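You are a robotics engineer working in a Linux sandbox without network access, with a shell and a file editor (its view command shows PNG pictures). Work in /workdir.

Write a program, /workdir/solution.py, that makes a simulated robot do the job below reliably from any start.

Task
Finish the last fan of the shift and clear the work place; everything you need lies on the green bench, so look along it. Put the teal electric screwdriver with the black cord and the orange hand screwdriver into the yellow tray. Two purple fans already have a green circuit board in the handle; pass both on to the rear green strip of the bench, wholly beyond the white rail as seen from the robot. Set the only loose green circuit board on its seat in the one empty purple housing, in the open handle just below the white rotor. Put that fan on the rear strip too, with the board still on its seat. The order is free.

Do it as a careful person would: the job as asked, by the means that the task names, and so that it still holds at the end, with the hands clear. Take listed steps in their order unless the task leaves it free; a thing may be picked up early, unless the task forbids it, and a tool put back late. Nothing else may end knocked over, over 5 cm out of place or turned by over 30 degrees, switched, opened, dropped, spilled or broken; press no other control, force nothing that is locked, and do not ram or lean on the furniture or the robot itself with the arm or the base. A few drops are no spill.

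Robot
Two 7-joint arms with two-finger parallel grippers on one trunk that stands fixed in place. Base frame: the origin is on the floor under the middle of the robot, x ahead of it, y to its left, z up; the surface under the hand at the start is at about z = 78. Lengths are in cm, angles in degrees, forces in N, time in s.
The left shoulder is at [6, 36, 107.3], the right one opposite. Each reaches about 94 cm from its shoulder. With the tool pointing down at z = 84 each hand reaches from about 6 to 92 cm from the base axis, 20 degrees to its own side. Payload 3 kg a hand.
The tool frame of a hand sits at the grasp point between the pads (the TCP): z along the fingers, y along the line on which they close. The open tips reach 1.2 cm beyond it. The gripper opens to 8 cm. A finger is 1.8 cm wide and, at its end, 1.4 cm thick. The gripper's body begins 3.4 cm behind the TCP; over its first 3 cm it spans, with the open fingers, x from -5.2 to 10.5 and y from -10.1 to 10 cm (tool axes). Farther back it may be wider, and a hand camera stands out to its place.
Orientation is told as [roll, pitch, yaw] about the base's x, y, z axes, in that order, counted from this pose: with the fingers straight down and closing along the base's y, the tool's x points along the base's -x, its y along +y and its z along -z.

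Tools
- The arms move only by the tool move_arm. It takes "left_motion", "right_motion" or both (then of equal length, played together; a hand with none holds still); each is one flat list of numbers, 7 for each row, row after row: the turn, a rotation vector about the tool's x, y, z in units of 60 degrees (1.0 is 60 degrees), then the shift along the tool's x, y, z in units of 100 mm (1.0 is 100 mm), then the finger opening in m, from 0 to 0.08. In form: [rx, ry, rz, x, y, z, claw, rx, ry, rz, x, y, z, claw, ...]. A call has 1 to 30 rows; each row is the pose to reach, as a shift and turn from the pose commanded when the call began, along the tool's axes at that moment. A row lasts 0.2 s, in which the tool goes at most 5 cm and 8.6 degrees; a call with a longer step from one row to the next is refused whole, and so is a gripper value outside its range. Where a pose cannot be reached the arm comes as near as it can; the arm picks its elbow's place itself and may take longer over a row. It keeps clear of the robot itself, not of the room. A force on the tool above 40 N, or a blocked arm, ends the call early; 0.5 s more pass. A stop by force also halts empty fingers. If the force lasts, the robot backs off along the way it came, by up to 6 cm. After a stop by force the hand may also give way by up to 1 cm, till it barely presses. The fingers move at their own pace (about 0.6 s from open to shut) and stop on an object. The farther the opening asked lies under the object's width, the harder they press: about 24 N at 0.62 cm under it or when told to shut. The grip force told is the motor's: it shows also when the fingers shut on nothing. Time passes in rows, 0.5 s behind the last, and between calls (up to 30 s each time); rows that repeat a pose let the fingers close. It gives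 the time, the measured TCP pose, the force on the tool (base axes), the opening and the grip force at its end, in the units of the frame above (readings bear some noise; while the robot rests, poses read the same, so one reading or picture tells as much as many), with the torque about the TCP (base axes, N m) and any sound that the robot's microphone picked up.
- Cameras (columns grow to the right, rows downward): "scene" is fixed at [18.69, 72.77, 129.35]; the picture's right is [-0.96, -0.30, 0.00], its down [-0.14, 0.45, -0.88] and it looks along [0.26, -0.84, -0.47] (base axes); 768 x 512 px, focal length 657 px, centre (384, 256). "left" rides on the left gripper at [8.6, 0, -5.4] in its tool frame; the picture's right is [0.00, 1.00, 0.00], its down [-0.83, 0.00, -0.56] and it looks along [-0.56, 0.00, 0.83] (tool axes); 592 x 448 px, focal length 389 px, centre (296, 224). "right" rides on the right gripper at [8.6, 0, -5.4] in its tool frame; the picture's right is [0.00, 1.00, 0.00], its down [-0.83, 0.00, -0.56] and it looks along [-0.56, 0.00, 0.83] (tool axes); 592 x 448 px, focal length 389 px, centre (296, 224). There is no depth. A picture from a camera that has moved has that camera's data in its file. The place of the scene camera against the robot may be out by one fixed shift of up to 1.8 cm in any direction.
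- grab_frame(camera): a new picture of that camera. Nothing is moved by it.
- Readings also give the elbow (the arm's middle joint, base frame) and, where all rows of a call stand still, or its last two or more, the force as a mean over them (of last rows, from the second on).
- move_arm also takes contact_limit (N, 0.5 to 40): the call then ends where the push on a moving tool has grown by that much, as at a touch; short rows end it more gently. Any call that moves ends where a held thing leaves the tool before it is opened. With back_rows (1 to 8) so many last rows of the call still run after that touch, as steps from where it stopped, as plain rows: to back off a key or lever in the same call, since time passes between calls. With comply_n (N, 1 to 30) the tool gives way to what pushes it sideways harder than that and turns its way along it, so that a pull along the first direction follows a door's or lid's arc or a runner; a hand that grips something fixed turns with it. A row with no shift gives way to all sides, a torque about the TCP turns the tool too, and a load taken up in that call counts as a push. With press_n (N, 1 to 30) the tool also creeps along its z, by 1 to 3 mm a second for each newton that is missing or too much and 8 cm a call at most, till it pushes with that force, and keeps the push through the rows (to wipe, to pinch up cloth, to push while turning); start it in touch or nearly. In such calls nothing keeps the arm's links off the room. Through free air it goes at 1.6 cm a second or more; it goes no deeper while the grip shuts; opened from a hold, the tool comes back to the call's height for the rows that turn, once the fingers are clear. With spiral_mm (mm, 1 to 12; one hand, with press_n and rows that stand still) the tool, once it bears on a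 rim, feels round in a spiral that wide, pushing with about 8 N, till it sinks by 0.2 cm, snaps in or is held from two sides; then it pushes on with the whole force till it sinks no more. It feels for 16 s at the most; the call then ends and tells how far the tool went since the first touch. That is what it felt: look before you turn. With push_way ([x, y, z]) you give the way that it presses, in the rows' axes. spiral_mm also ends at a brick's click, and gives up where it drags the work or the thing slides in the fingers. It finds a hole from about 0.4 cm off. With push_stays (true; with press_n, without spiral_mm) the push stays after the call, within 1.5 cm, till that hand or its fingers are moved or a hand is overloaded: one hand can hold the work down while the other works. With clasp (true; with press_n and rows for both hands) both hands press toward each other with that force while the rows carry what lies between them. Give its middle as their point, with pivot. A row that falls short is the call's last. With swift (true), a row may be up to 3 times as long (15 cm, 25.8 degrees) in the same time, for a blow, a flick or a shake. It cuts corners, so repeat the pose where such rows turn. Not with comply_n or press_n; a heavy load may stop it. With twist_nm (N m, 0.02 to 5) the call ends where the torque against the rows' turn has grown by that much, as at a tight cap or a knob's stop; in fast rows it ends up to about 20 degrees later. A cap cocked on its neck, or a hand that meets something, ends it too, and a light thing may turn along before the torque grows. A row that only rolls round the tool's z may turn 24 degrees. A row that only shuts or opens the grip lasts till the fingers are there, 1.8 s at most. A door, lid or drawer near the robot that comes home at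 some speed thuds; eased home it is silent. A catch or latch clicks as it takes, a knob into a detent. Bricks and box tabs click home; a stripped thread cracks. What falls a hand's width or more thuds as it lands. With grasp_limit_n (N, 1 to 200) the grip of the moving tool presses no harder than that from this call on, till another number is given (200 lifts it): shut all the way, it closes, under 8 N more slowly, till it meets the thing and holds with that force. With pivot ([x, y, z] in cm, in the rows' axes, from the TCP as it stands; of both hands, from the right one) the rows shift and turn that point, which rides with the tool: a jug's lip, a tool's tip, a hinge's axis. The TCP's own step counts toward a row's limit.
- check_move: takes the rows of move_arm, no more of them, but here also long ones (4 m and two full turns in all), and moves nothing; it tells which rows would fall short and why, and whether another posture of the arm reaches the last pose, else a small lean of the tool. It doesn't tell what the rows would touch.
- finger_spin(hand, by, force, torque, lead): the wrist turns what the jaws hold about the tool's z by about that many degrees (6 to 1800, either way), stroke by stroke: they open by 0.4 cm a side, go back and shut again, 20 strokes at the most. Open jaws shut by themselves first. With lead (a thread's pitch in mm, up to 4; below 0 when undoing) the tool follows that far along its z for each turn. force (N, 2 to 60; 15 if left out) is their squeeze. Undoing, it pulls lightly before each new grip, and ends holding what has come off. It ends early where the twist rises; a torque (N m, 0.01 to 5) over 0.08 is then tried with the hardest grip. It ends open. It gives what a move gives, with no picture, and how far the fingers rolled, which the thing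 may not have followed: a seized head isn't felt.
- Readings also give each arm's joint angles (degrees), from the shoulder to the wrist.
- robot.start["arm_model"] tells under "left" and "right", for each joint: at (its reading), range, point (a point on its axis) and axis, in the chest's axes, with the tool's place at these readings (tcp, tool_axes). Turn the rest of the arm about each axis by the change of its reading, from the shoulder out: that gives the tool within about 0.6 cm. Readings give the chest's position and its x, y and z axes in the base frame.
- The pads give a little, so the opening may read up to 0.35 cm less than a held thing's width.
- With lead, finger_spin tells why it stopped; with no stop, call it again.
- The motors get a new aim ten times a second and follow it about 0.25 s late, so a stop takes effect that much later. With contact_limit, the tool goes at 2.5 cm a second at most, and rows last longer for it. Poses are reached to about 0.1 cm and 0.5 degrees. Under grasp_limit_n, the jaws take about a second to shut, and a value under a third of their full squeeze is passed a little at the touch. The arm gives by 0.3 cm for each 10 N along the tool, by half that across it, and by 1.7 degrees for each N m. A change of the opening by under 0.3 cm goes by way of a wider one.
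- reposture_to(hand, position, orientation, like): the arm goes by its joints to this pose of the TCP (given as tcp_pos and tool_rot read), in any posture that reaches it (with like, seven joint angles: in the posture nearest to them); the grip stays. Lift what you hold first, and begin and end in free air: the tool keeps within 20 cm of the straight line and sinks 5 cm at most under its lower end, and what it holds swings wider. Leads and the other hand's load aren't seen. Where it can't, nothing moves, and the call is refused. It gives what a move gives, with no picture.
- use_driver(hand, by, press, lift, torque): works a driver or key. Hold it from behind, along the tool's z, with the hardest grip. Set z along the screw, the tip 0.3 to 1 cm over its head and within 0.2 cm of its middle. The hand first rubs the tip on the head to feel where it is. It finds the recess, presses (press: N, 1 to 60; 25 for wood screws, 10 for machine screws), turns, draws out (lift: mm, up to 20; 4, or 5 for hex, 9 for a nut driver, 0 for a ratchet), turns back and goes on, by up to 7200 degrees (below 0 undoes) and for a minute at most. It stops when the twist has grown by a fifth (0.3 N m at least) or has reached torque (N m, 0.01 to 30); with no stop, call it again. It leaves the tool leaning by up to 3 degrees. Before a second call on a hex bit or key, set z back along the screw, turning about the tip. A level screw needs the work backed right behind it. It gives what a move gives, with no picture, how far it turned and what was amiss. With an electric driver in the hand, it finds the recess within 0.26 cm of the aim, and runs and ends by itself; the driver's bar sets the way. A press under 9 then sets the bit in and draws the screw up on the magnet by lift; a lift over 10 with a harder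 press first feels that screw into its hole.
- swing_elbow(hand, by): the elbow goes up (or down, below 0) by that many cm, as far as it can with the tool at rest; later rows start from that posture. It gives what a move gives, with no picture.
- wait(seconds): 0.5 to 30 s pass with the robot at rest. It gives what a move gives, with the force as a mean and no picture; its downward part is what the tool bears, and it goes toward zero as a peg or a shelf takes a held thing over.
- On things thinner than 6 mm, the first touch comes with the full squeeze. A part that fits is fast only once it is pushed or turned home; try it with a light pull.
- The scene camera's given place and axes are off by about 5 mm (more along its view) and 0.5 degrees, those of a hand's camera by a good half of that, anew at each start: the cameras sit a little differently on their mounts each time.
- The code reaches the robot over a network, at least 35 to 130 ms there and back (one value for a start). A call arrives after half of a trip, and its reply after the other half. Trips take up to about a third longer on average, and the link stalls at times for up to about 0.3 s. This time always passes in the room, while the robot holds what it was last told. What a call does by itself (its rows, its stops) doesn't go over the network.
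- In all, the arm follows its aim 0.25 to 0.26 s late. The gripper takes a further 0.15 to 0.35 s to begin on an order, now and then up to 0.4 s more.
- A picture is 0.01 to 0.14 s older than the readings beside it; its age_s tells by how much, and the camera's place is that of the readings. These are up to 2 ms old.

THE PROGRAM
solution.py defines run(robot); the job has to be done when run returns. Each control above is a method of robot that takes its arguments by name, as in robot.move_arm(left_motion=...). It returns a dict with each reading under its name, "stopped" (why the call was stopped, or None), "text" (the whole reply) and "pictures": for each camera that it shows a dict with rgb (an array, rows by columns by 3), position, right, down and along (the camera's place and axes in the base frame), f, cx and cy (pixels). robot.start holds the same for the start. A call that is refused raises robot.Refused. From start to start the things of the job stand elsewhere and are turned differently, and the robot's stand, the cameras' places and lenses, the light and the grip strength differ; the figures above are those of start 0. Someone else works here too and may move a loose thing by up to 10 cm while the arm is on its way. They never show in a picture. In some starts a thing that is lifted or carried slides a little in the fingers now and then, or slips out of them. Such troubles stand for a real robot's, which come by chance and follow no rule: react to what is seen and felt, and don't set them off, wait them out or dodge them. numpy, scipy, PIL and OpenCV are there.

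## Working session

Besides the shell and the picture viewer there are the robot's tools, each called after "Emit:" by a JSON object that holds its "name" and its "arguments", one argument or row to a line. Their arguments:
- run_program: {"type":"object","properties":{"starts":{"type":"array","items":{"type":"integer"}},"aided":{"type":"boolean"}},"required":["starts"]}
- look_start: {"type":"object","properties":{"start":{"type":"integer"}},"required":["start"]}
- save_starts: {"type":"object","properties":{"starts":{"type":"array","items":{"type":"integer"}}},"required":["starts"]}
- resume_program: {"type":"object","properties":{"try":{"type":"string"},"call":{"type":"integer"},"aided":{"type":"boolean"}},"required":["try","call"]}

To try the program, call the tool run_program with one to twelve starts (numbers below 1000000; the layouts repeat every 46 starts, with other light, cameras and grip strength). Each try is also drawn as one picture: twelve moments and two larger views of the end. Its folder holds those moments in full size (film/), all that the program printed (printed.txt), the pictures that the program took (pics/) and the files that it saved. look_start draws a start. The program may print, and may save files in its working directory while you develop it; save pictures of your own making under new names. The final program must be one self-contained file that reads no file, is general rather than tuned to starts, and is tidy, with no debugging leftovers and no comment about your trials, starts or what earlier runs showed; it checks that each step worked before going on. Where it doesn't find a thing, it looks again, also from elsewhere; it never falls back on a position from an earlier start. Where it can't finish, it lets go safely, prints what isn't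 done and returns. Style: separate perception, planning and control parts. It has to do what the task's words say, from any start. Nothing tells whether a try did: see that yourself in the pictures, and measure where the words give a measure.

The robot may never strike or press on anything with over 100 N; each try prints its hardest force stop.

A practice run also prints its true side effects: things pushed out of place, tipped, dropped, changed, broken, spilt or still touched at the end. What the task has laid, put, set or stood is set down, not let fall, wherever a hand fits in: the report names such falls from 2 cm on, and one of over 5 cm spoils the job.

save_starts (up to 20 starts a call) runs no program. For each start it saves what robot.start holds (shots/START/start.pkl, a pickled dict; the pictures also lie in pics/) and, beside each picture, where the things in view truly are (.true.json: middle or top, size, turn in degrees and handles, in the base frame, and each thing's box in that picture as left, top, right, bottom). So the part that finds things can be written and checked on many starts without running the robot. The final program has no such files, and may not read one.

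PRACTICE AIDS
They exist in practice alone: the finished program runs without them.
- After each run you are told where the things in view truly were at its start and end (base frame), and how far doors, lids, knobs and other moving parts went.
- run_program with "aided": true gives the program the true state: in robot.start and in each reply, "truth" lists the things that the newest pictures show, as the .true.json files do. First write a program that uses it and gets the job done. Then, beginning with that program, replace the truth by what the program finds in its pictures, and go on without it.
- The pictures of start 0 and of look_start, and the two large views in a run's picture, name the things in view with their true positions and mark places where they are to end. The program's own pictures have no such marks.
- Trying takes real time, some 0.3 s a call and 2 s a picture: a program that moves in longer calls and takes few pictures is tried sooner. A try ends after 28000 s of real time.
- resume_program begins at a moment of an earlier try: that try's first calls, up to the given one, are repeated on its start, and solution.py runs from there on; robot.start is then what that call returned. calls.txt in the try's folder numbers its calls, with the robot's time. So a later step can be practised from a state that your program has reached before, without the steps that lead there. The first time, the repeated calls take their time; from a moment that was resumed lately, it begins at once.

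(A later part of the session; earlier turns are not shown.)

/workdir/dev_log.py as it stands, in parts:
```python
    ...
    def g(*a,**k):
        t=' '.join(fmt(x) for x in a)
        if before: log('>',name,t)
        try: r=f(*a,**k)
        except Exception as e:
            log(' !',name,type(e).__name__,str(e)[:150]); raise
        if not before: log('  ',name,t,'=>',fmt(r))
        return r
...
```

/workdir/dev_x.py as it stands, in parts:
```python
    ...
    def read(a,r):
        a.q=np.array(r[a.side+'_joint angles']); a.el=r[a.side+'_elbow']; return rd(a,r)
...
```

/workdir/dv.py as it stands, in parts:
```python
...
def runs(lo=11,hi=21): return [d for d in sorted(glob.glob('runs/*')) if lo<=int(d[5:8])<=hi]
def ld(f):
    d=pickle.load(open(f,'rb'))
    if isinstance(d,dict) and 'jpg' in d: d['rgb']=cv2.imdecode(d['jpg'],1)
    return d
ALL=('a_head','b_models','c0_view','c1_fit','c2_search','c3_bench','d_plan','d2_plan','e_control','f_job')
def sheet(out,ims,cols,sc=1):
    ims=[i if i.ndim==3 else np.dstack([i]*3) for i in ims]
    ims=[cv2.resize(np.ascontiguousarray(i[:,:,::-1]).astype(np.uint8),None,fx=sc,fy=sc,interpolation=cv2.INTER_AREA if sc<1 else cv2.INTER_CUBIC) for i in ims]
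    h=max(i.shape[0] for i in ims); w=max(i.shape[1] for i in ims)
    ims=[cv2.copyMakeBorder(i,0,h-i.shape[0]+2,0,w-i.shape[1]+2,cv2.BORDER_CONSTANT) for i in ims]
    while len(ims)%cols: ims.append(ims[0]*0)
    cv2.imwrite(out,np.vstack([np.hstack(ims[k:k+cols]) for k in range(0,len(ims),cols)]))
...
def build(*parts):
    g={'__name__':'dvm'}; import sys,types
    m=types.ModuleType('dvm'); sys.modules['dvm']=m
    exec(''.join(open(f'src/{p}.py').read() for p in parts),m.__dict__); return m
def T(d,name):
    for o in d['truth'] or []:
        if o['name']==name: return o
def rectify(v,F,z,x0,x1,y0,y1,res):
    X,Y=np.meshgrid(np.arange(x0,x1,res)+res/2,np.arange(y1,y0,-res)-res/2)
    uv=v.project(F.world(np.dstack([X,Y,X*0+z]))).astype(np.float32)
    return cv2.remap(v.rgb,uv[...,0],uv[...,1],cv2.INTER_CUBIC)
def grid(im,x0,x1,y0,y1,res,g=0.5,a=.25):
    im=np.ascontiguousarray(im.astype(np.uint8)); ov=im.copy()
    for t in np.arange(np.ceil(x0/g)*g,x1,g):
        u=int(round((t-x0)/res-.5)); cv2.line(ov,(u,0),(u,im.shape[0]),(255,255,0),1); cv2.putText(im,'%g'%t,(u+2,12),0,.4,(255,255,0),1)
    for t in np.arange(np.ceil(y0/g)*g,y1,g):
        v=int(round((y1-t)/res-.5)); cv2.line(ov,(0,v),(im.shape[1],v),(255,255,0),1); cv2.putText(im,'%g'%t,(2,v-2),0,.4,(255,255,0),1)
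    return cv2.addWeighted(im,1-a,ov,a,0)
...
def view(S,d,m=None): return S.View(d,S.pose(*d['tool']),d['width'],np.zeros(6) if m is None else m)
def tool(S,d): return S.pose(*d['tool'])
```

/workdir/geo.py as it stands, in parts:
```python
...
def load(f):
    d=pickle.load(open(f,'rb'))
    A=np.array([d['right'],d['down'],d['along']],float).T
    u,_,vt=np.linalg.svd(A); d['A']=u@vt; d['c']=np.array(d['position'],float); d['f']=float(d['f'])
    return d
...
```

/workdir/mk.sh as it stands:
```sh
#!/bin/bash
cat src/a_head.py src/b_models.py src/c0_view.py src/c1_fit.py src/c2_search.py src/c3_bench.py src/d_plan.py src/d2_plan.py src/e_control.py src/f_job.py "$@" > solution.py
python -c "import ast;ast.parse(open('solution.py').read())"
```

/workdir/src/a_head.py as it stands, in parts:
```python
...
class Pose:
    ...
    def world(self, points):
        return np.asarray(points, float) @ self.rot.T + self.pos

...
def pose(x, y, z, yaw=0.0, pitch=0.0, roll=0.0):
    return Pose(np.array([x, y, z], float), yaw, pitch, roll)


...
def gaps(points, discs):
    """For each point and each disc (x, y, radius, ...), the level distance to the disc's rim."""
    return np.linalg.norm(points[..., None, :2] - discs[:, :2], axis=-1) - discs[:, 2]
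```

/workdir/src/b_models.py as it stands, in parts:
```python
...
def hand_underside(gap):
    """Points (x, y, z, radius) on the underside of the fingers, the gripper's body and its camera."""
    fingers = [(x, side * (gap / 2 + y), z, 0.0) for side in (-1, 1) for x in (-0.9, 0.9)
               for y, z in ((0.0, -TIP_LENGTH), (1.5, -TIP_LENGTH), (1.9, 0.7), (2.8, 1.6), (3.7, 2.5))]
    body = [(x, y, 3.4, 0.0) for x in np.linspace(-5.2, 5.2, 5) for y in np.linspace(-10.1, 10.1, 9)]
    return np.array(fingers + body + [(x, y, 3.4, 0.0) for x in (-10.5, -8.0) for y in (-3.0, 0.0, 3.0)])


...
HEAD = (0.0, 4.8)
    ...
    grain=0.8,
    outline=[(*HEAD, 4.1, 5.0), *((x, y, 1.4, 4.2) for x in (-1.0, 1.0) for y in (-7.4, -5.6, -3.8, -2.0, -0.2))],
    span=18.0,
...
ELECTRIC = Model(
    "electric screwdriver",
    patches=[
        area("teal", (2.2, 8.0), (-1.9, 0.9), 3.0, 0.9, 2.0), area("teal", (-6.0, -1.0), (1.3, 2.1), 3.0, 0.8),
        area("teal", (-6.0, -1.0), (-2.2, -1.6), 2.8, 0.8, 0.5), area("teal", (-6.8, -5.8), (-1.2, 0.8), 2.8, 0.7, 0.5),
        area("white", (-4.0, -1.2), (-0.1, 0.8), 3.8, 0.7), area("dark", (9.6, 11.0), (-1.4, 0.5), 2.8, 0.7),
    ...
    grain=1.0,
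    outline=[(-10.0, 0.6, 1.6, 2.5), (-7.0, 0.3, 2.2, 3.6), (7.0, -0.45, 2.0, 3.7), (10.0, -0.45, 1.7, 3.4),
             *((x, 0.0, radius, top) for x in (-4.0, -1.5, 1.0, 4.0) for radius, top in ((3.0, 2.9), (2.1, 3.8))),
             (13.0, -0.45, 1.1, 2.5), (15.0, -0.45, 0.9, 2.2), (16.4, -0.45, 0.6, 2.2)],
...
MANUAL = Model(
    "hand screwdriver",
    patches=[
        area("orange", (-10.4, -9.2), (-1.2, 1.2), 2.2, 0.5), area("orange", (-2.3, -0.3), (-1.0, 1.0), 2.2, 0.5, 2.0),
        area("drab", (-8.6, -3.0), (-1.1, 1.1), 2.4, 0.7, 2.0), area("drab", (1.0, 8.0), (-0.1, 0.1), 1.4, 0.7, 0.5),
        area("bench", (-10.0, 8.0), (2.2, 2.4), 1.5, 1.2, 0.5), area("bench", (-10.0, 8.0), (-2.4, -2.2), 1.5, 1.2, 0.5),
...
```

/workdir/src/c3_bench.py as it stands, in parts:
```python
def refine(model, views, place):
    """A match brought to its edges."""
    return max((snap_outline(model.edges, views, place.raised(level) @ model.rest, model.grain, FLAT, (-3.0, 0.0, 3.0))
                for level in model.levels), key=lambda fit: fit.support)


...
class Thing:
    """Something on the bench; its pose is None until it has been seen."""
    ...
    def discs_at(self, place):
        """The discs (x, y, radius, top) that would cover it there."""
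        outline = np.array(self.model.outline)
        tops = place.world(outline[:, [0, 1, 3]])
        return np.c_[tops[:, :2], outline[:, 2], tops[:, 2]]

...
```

View /workdir/start0/pics/000_scene.png

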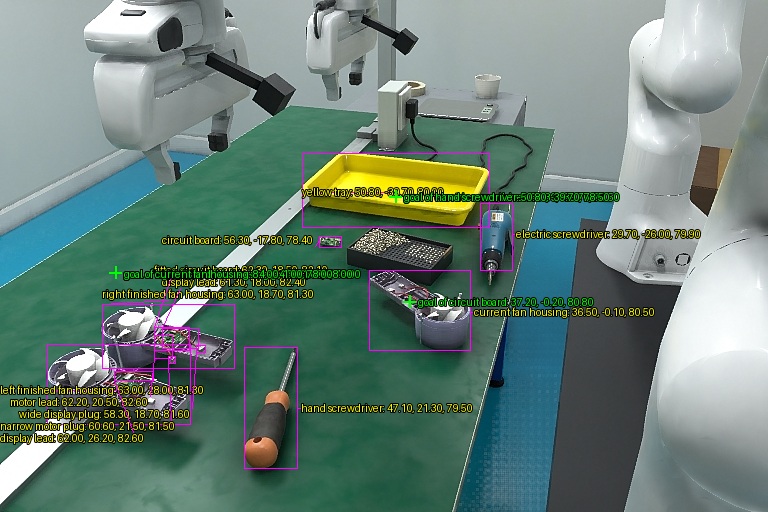

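```bash
cd /workdir && cut -c1-170 runs/023_start0/log.txt | tail -60; cat runs/023_start0/printed.txt
```

```text
    "electric screwdriver into the tray": lambda: self.stow(bench.drivers[1]),
                                                  ~~~~~~~~~^^^^^^^^^^^^^^^^^^
  File "solution.py", line 1364, in stow
    self.bring(driver, self.planner.delivery(driver, self.planner.tray_spots(driver)))
    ~~~~~~~~~~^^^^^^^^^^^^^^^^^^^^^^^^^^^^^^^^^^^^^^^^^^^^^^^^^^^^^^^^^^^^^^^^^^^^^^^^
  File "solution.py", line 1527, in g
    try: r=f(*a,**k)
           ~^^^^^^^^
  File "solution.py", line 1334, in bring
    self.pick(thing, transfer.side, transfer.grip)
    ~~~~~~~~~^^^^^^^^^^^^^^^^^^^^^^^^^^^^^^^^^^^^^
  File "solution.py", line 1309, in pick
    arm.travel(tool.raised(self.HOVER))
    ~~~~~~~~~~^^^^^^^^^^^^^^^^^^^^^^^^^
  File "solution.py", line 1159, in travel
    self.play(straight(self.aim, start, step, turn) + self.kinematics.swing(start, end, step, turn)
    ~~~~~~~~~^^^^^^^^^^^^^^^^^^^^^^^^^^^^^^^^^^^^^^^^^^^^^^^^^^^^^^^^^^^^^^^^^^^^^^^^^^^^^^^^^^^^^^
              + straight(end, goal, step, turn))
              ^^^^^^^^^^^^^^^^^^^^^^^^^^^^^^^^^^
  File "solution.py", line 1147, in play
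    raise Trouble(f"the {self.side} arm fell short")
<run_path>.Trouble: the left arm fell short

During handling of the above exception, another exception occurred:

Traceback (most recent call last):
  File "solution.py", line 1570, in run
    try: _run(robot)
         ~~~~^^^^^^^
  File "solution.py", line 1501, in run
    job.work()
    ~~~~~~~~^^
  File "solution.py", line 1495, in work
    if all([self.pursue(name, chore) for name, chore in chores.items()]):
            ~~~~~~~~~~~^^^^^^^^^^^^^
  File "solution.py", line 1527, in g
    try: r=f(*a,**k)
           ~^^^^^^^^
  File "solution.py", line 1477, in pursue
    self.recover(trouble)
    ~~~~~~~~~~~~^^^^^^^^^
  File "solution.py", line 1527, in g
    try: r=f(*a,**k)
           ~^^^^^^^^
  File "solution.py", line 1357, in recover
    arm.release()
    ~~~~~~~~~~~^^
  File "solution.py", line 1549, in _release
    log('   release at',fmt(arm.tool),'w',arm.width,'F',arm.force); _rel(arm,*a)
                                                                    ~~~~^^^^^^^^
  File "solution.py", line 1203, in release
    self.move(self.aim.raised(3.0), step=0.5)
    ~~~~~~~~~^^^^^^^^^^^^^^^^^^^^^^^^^^^^^^^^
  File "solution.py", line 1154, in move
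    self.play(poses[1:], **limits)
    ~~~~~~~~~^^^^^^^^^^^^^^^^^^^^^
  File "solution.py", line 1147, in play
    raise Trouble(f"the {self.side} arm fell short")
<run_path>.Trouble: the left arm fell short

electric screwdriver into the tray: the left arm fell short
electric screwdriver into the tray: the left arm fell short
electric screwdriver into the tray: the left arm fell short
electric screwdriver into the tray: the left arm fell short
electric screwdriver into the tray: the left arm fell short
electric screwdriver into the tray: the left arm fell short
Traceback (most recent call last):
  File "solution.py", line 1469, in pursue
    if chore():
       ~~~~~^^
  File "solution.py", line 1492, in <lambda>
    "electric screwdriver into the tray": lambda: self.stow(bench.drivers[1]),
                                                  ~~~~~~~~~^^^^^^^^^^^^^^^^^^
  File "solution.py", line 1364, in stow
    self.bring(driver, self.planner.delivery(driver, self.planner.tray_spots(driver)))
    ~~~~~~~~~~^^^^^^^^^^^^^^^^^^^^^^^^^^^^^^^^^^^^^^^^^^^^^^^^^^^^^^^^^^^^^^^^^^^^^^^^
  File "solution.py", line 1527, in g
    try: r=f(*a,**k)
           ~^^^^^^^^
  File "solution.py", line 1334, in bring
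    self.pick(thing, transfer.side, transfer.grip)
    ~~~~~~~~~^^^^^^^^^^^^^^^^^^^^^^^^^^^^^^^^^^^^^
  File "solution.py", line 1309, in pick
    arm.travel(tool.raised(self.HOVER))
    ~~~~~~~~~~^^^^^^^^^^^^^^^^^^^^^^^^^
  File "solution.py", line 1159, in travel
    self.play(straight(self.aim, start, step, turn) + self.kinematics.swing(start, end, step, turn)
    ~~~~~~~~~^^^^^^^^^^^^^^^^^^^^^^^^^^^^^^^^^^^^^^^^^^^^^^^^^^^^^^^^^^^^^^^^^^^^^^^^^^^^^^^^^^^^^^
  File "solution.py", line 1147, in play
    raise Trouble(f"the {self.side} arm fell short")
<run_path>.Trouble: the left arm fell short

During handling of the above exception, another exception occurred:

Traceback (most recent call last):
  File "solution.py", line 1570, in run
    try: _run(robot)
         ~~~~^^^^^^^
  File "solution.py", line 1501, in run
    job.work()
    ~~~~~~~~^^
  File "solution.py", line 1495, in work
    if all([self.pursue(name, chore) for name, chore in chores.items()]):
            ~~~~~~~~~~~^^^^^^^^^^^^^
  File "solution.py", line 1527, in g
    try: r=f(*a,**k)
           ~^^^^^^^^
  File "solution.py", line 1477, in pursue
    self.recover(trouble)
    ~~~~~~~~~~~~^^^^^^^^^
  File "solution.py", line 1527, in g
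    try: r=f(*a,**k)
           ~^^^^^^^^
  File "solution.py", line 1357, in recover
    arm.release()
    ~~~~~~~~~~~^^
  File "solution.py", line 1549, in _release
    log('   release at',fmt(arm.tool),'w',arm.width,'F',arm.force); _rel(arm,*a)
                                                                    ~~~~^^^^^^^^
  File "solution.py", line 1203, in release
    self.move(self.aim.raised(3.0), step=0.5)
    ~~~~~~~~~^^^^^^^^^^^^^^^^^^^^^^^^^^^^^^^^
  File "solution.py", line 1154, in move
    self.play(poses[1:], **limits)
    ~~~~~~~~~^^^^^^^^^^^^^^^^^^^^^
  File "solution.py", line 1147, in play
    raise Trouble(f"the {self.side} arm fell short")
<run_path>.Trouble: the left arm fell short
```

View /workdir/runs/023_start0/film.png

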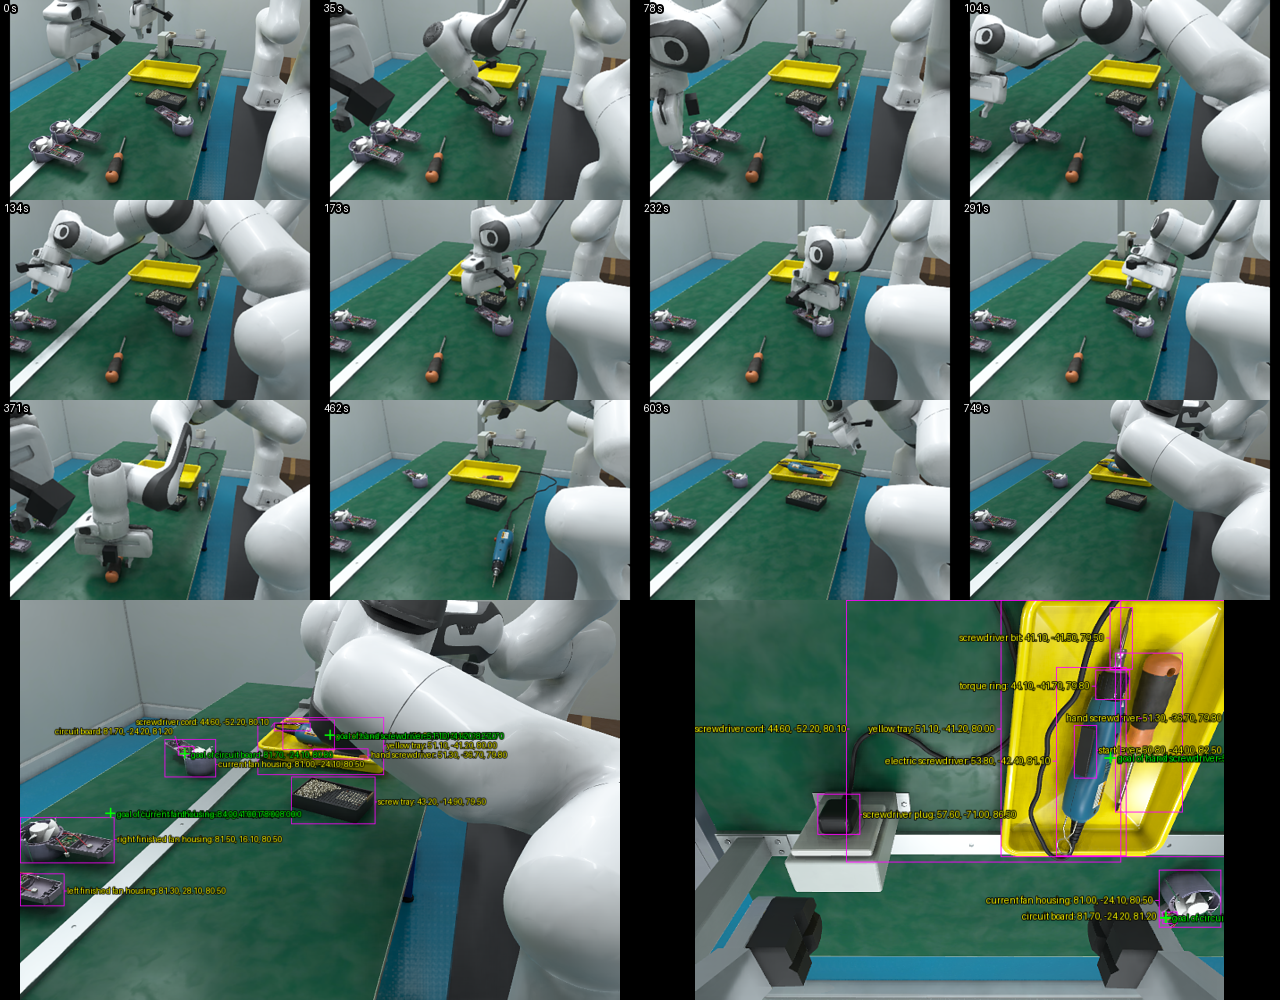

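```bash
cd /workdir && grep -n "confirm.*electric" runs/023_start0/log.txt | head -5; grep -n "confirm.*electric" runs/023_start3/log.txt | head; cat > t38.py <<'E'
from dv import *
import sys
S=build(*ALL)
ims=[]
M=ld('cal3.pkl')
for r in runs(11,12)[:4]:
    for f in glob.glob(f'{r}/electric_*.pkl')[:1]:
        d=ld(f); v=view(S,d,M[r][d['side']]); o=T(d,'electric screwdriver')
        P=S.refine(S.ELECTRIC,[v],S.pose(*o['centre'][:2],78,o['yaw']+90)).pose
        im=grid(rectify(v,P,1.9,-16,18,-5,5,0.03),-16,18,-5,5,0.03,2)
        for x,y,rr,t in S.ELECTRIC.outline: cv2.circle(im,(int((x+16)/.03),int((5-y)/.03)),int(rr/.03),(255,0,255),1)
        ims.append(im)
sheet('v/a.png',ims[:3],1)
E
python t38.py
```

```text
69: 847    confirm v46 True electric screwdriver(29.70 -26.10 78.00|96.4 -0.0 0.0) moved 0.4 0.82
75: 916    confirm v49 True electric screwdriver(29.93 12.14 78.00|95.0 -0.0 0.0) moved 0.2 0.88
81:1029    confirm v52 False electric screwdriver(53.42 -43.06 78.30|179.6 -0.0 0.0) moved 0.0 0.09
82:1075    confirm v60 False electric screwdriver(53.42 -43.06 78.30|179.6 -0.0 0.0) moved 34.8 0.00
83:1082    confirm v61 False electric screwdriver(53.42 -43.06 78.30|179.6 -0.0 0.0) moved 111.7 0.00
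115: 895    confirm v68 True electric screwdriver(29.73 -26.01 78.00|96.9 -0.0 0.0) moved 0.6 0.75
121: 966    confirm v71 True electric screwdriver(30.06 -4.00 78.00|97.3 -0.0 0.0) moved 0.1 0.64
127:1058    confirm v74 True electric screwdriver(54.93 -43.73 78.00|83.7 -0.0 0.0) moved 0.7 0.50
```

View /workdir/v/a.png

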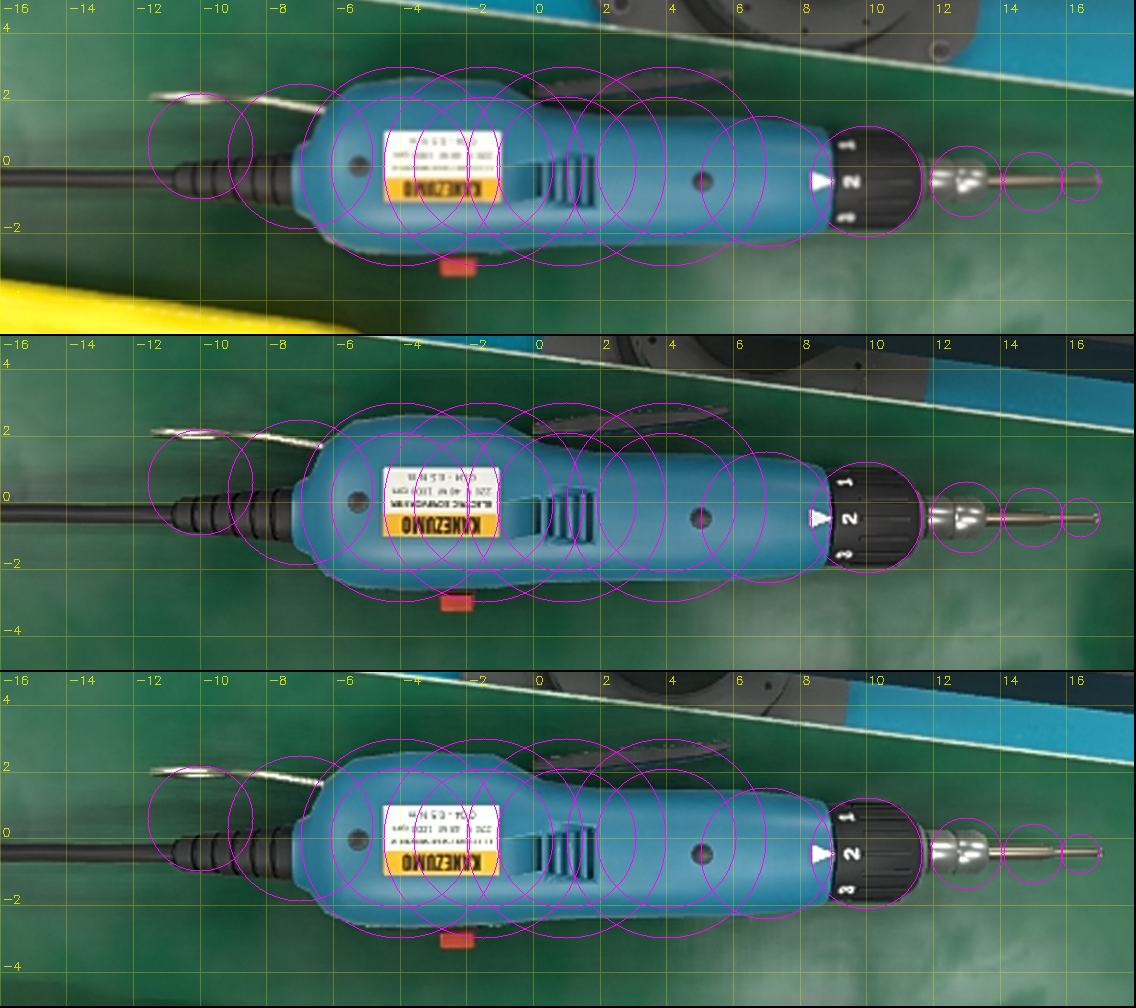

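```bash
cd /workdir && python - <<'E'
import re
s=open('src/b_models.py').read()
s=s.replace("""    outline=[(-10.0, 0.6, 1.6, 2.5), (-7.0, 0.3, 2.2, 3.6), (7.0, -0.45, 2.0, 3.7), (10.0, -0.45, 1.7, 3.4),
""","""    outline=[(-12.0, -0.4, 0.8, 2.5), (-10.8, 2.0, 0.8, 3.2), (-9.3, 0.7, 1.8, 2.8), (-7.0, 0.3, 2.2, 3.6),
             (7.0, -0.45, 2.0, 3.7), (10.0, -0.45, 1.7, 3.4),
""")
s=s.replace("outline=[(*HEAD, 4.1, 5.0)","outline=[(*HEAD, 3.9, 5.0)")
open('src/b_models.py','w').write(s)
E
cat > t39.py <<'E'
from dv import *
from scipy.optimize import minimize, differential_evolution
S=build(*ALL); pose=S.pose
E,M,TR=S.Thing(S.ELECTRIC),S.Thing(S.MANUAL),S.Thing(S.TRAY,pose(0,0,0))
W=TR.discs; IN=np.array([9.6,14.6])
def handm(tool,gap,obs):
    p=tool.world(S.hand_underside(gap)[:,:3]); g=S.gaps(p,obs); low=p[:,2:]<obs[:,3]+0.3
    return g[low].min(initial=9)
def margins(v):
    m=pose(v[0],v[1],.3,v[2]); md=M.discs_at(m); out=[]
    out+=[(IN-np.abs(md[:,:2])-md[:,2:3]).min(),handm(m@S.MANUAL.grips[0].pose,4.0,W)+0.2,handm(m@S.MANUAL.grips[1].pose,4.0,W)+0.2]
    for e in (pose(v[3],v[4],.3,v[5]),pose(v[6],v[7],.3,v[8])):
        ed=E.discs_at(e)
        out+=[(IN-np.abs(ed[:,:2])-ed[:,2:3]).min(),(S.gaps(ed,md)-ed[:,2:3]).min(),handm(e@S.ELECTRIC.grips[0].pose,5.95,np.vstack([W,md]))+0.2]
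    return np.array(out)
for sx in (1,-1):
  for name,my in (('handle to corner',(-130,-50)),('tip to corner',(50,130))):
    # hand driver at x<0 ; electric diagonal
    b=[(-8,0),(-8,8),my,(-3,7),(-6,6),(50,130),(-3,7),(-6,6),(-130,-50)]
    if sx<0: b=[(0,8),(-8,8),my,(-7,3),(-6,6),(50,130),(-7,3),(-6,6),(-130,-50)]
    if name[0]=='t': continue
    r=differential_evolution(lambda v:-margins(v).min()-0.02*np.minimum(margins(v),2).sum(),b,maxiter=250,popsize=10,seed=1,tol=1e-3,polish=False)
    print(sx,name,r.x.round(1),margins(r.x).round(2),flush=True)
E
time python t39.py
```

```text
1 handle to corner [ -2.9  -3.7 -68.5   3.2  -2.1 112.1   2.6   2.1 -68. ] [1.59 0.72 0.72 0.72 1.42 0.72 0.72 2.39 0.72]
-1 handle to corner [  5.2   2.7 -74.6  -1.1  -2.1 116.   -2.2   2.1 -64.5] [1.07 1.07 1.07 1.11 2.72 1.98 1.07 2.41 1.07]
real	1m17.035s
user	1m17.112s
sys	0m0.064s
```

```bash
cd /workdir && cat > t40.py <<'E'
import json,glob,numpy as np
for s in range(20):
    T={}
    for f in glob.glob(f'shots/{s}/**/*.true.json',recursive=True):
        j=json.load(open(f)); L=j if isinstance(j,list) else j.get('things') or j.get('truth') or list(j.values())[0]
        for o in L: T[o['name']]=o
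    d=np.array(T['right finished fan housing']['centre'][:2])-[63,18.7]
    f=lambda n: '(%4.0f %4.0f %4.0f)'%(*(np.array(T[n]['centre'][:2])-d),T[n].get('yaw',0)) if n in T else '-'
    print('%2d'%s,d.round(0),'tray',f('yellow tray'),'el',f('electric screwdriver'),'hand',f('hand screwdriver'),'fan',f('current fan housing'),'board',f('circuit board'),'plug',f('screwdriver plug'))
E
python t40.py
```

```text
 0 [0. 0.] tray (  51  -40  -91) el (  30  -26    7) hand (  47   21  -76) fan (  36   -0   56) board (  56  -18 -155) plug -
 1 [0. 0.] tray (  51  -40  -91) el (  30  -26    7) hand (  28   22  -91) fan (  42   -1   83) board (  43    8  -77) plug -
 2 [5. 0.] tray (  50  -42  -10) el (  30  -26    7) hand (  50   31   89) fan (  42    2  132) board (  56   -1 -145) plug -
 3 [0. 0.] tray (  52  -40  171) el (  30  -26    7) hand (  43   18  -84) fan (  35    1  -91) board (  54    1  171) plug -
 4 [ 5. 10.] tray (  51  -40  -91) el (  30  -26    7) hand (  39   22 -175) fan (  41    4  -68) board (  57   -2  147) plug -
 5 [5. 5.] tray (  54  -42  176) el (  30  -26    7) hand (  38   17   -8) fan (  44    2 -135) board (  55  -13 -173) plug -
 6 [0. 0.] tray (  51  -40  -91) el (  30  -26    7) hand (  47   36  -88) fan (  38   10 -170) board (  47   10  -77) plug -
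 7 [5. 5.] tray (  51  -40  -91) el (  30  -26    7) hand (  47   30   96) fan (  43    6 -124) board (  57  -18   79) plug -
 8 [ 5. 10.] tray (  51  -40  -91) el (  30  -26    7) hand (  40   22    3) fan (  34    2  -35) board (  57    4   77) plug -
 9 [ 5. 10.] tray (  50  -44  173) el (  30  -26    7) hand (  36   18    0) fan (  35    3 -110) board (  55   -6  172) plug -
10 [-5.  5.] tray (  51  -43  178) el (  30  -26    7) hand (  43   25  -74) fan (  31    2    1) board (  58    6 -113) plug -
11 [-5. 15.] tray (  50  -38  179) el (  30  -26    7) hand (  40   20   28) fan (  38   -0  -89) board (  47    7  -97) plug -
12 [-5.  5.] tray (  50  -42  -93) el (  30  -26    7) hand (  34   18  128) fan (  35    3  -88) board (  57  -17 -173) plug -
13 [-5.  5.] tray (  51  -40  -91) el (  30  -26    7) hand (  35   12 -160) fan (  35   -1 -107) board (  54  -13   91) plug -
14 [0. 0.] tray (  51  -40  -91) el (  30  -26    7) hand (  36   16   67) fan (  38    0  -89) board (  52   -1   68) plug -
15 [-5.  5.] tray (  51  -40  -91) el (  30  -26    7) hand (  49   17 -102) fan (  44   -1  -99) board (  56  -18   -1) plug -
16 [-5.  5.] tray (  51  -40  -91) el (  30  -26    7) hand (  44   18   88) fan (  40   -2   94) board (  53    9  -22) plug -
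17 [5. 0.] tray (  51  -40  -91) el (  30  -26    7) hand (  36   14  -46) fan (  38    0  -89) board (  58   10  133) plug -
18 [5. 5.] tray (  51  -40  -91) el (  30  -26    7) hand (  35   20 -172) fan (  33    4 -142) board (  52   -4   96) plug -
19 [5. 5.] tray (  51  -40  -91) el (  30  -26    7) hand (  51   22   89) fan (  35    8   79) board (  44   -4   22) plug -
```

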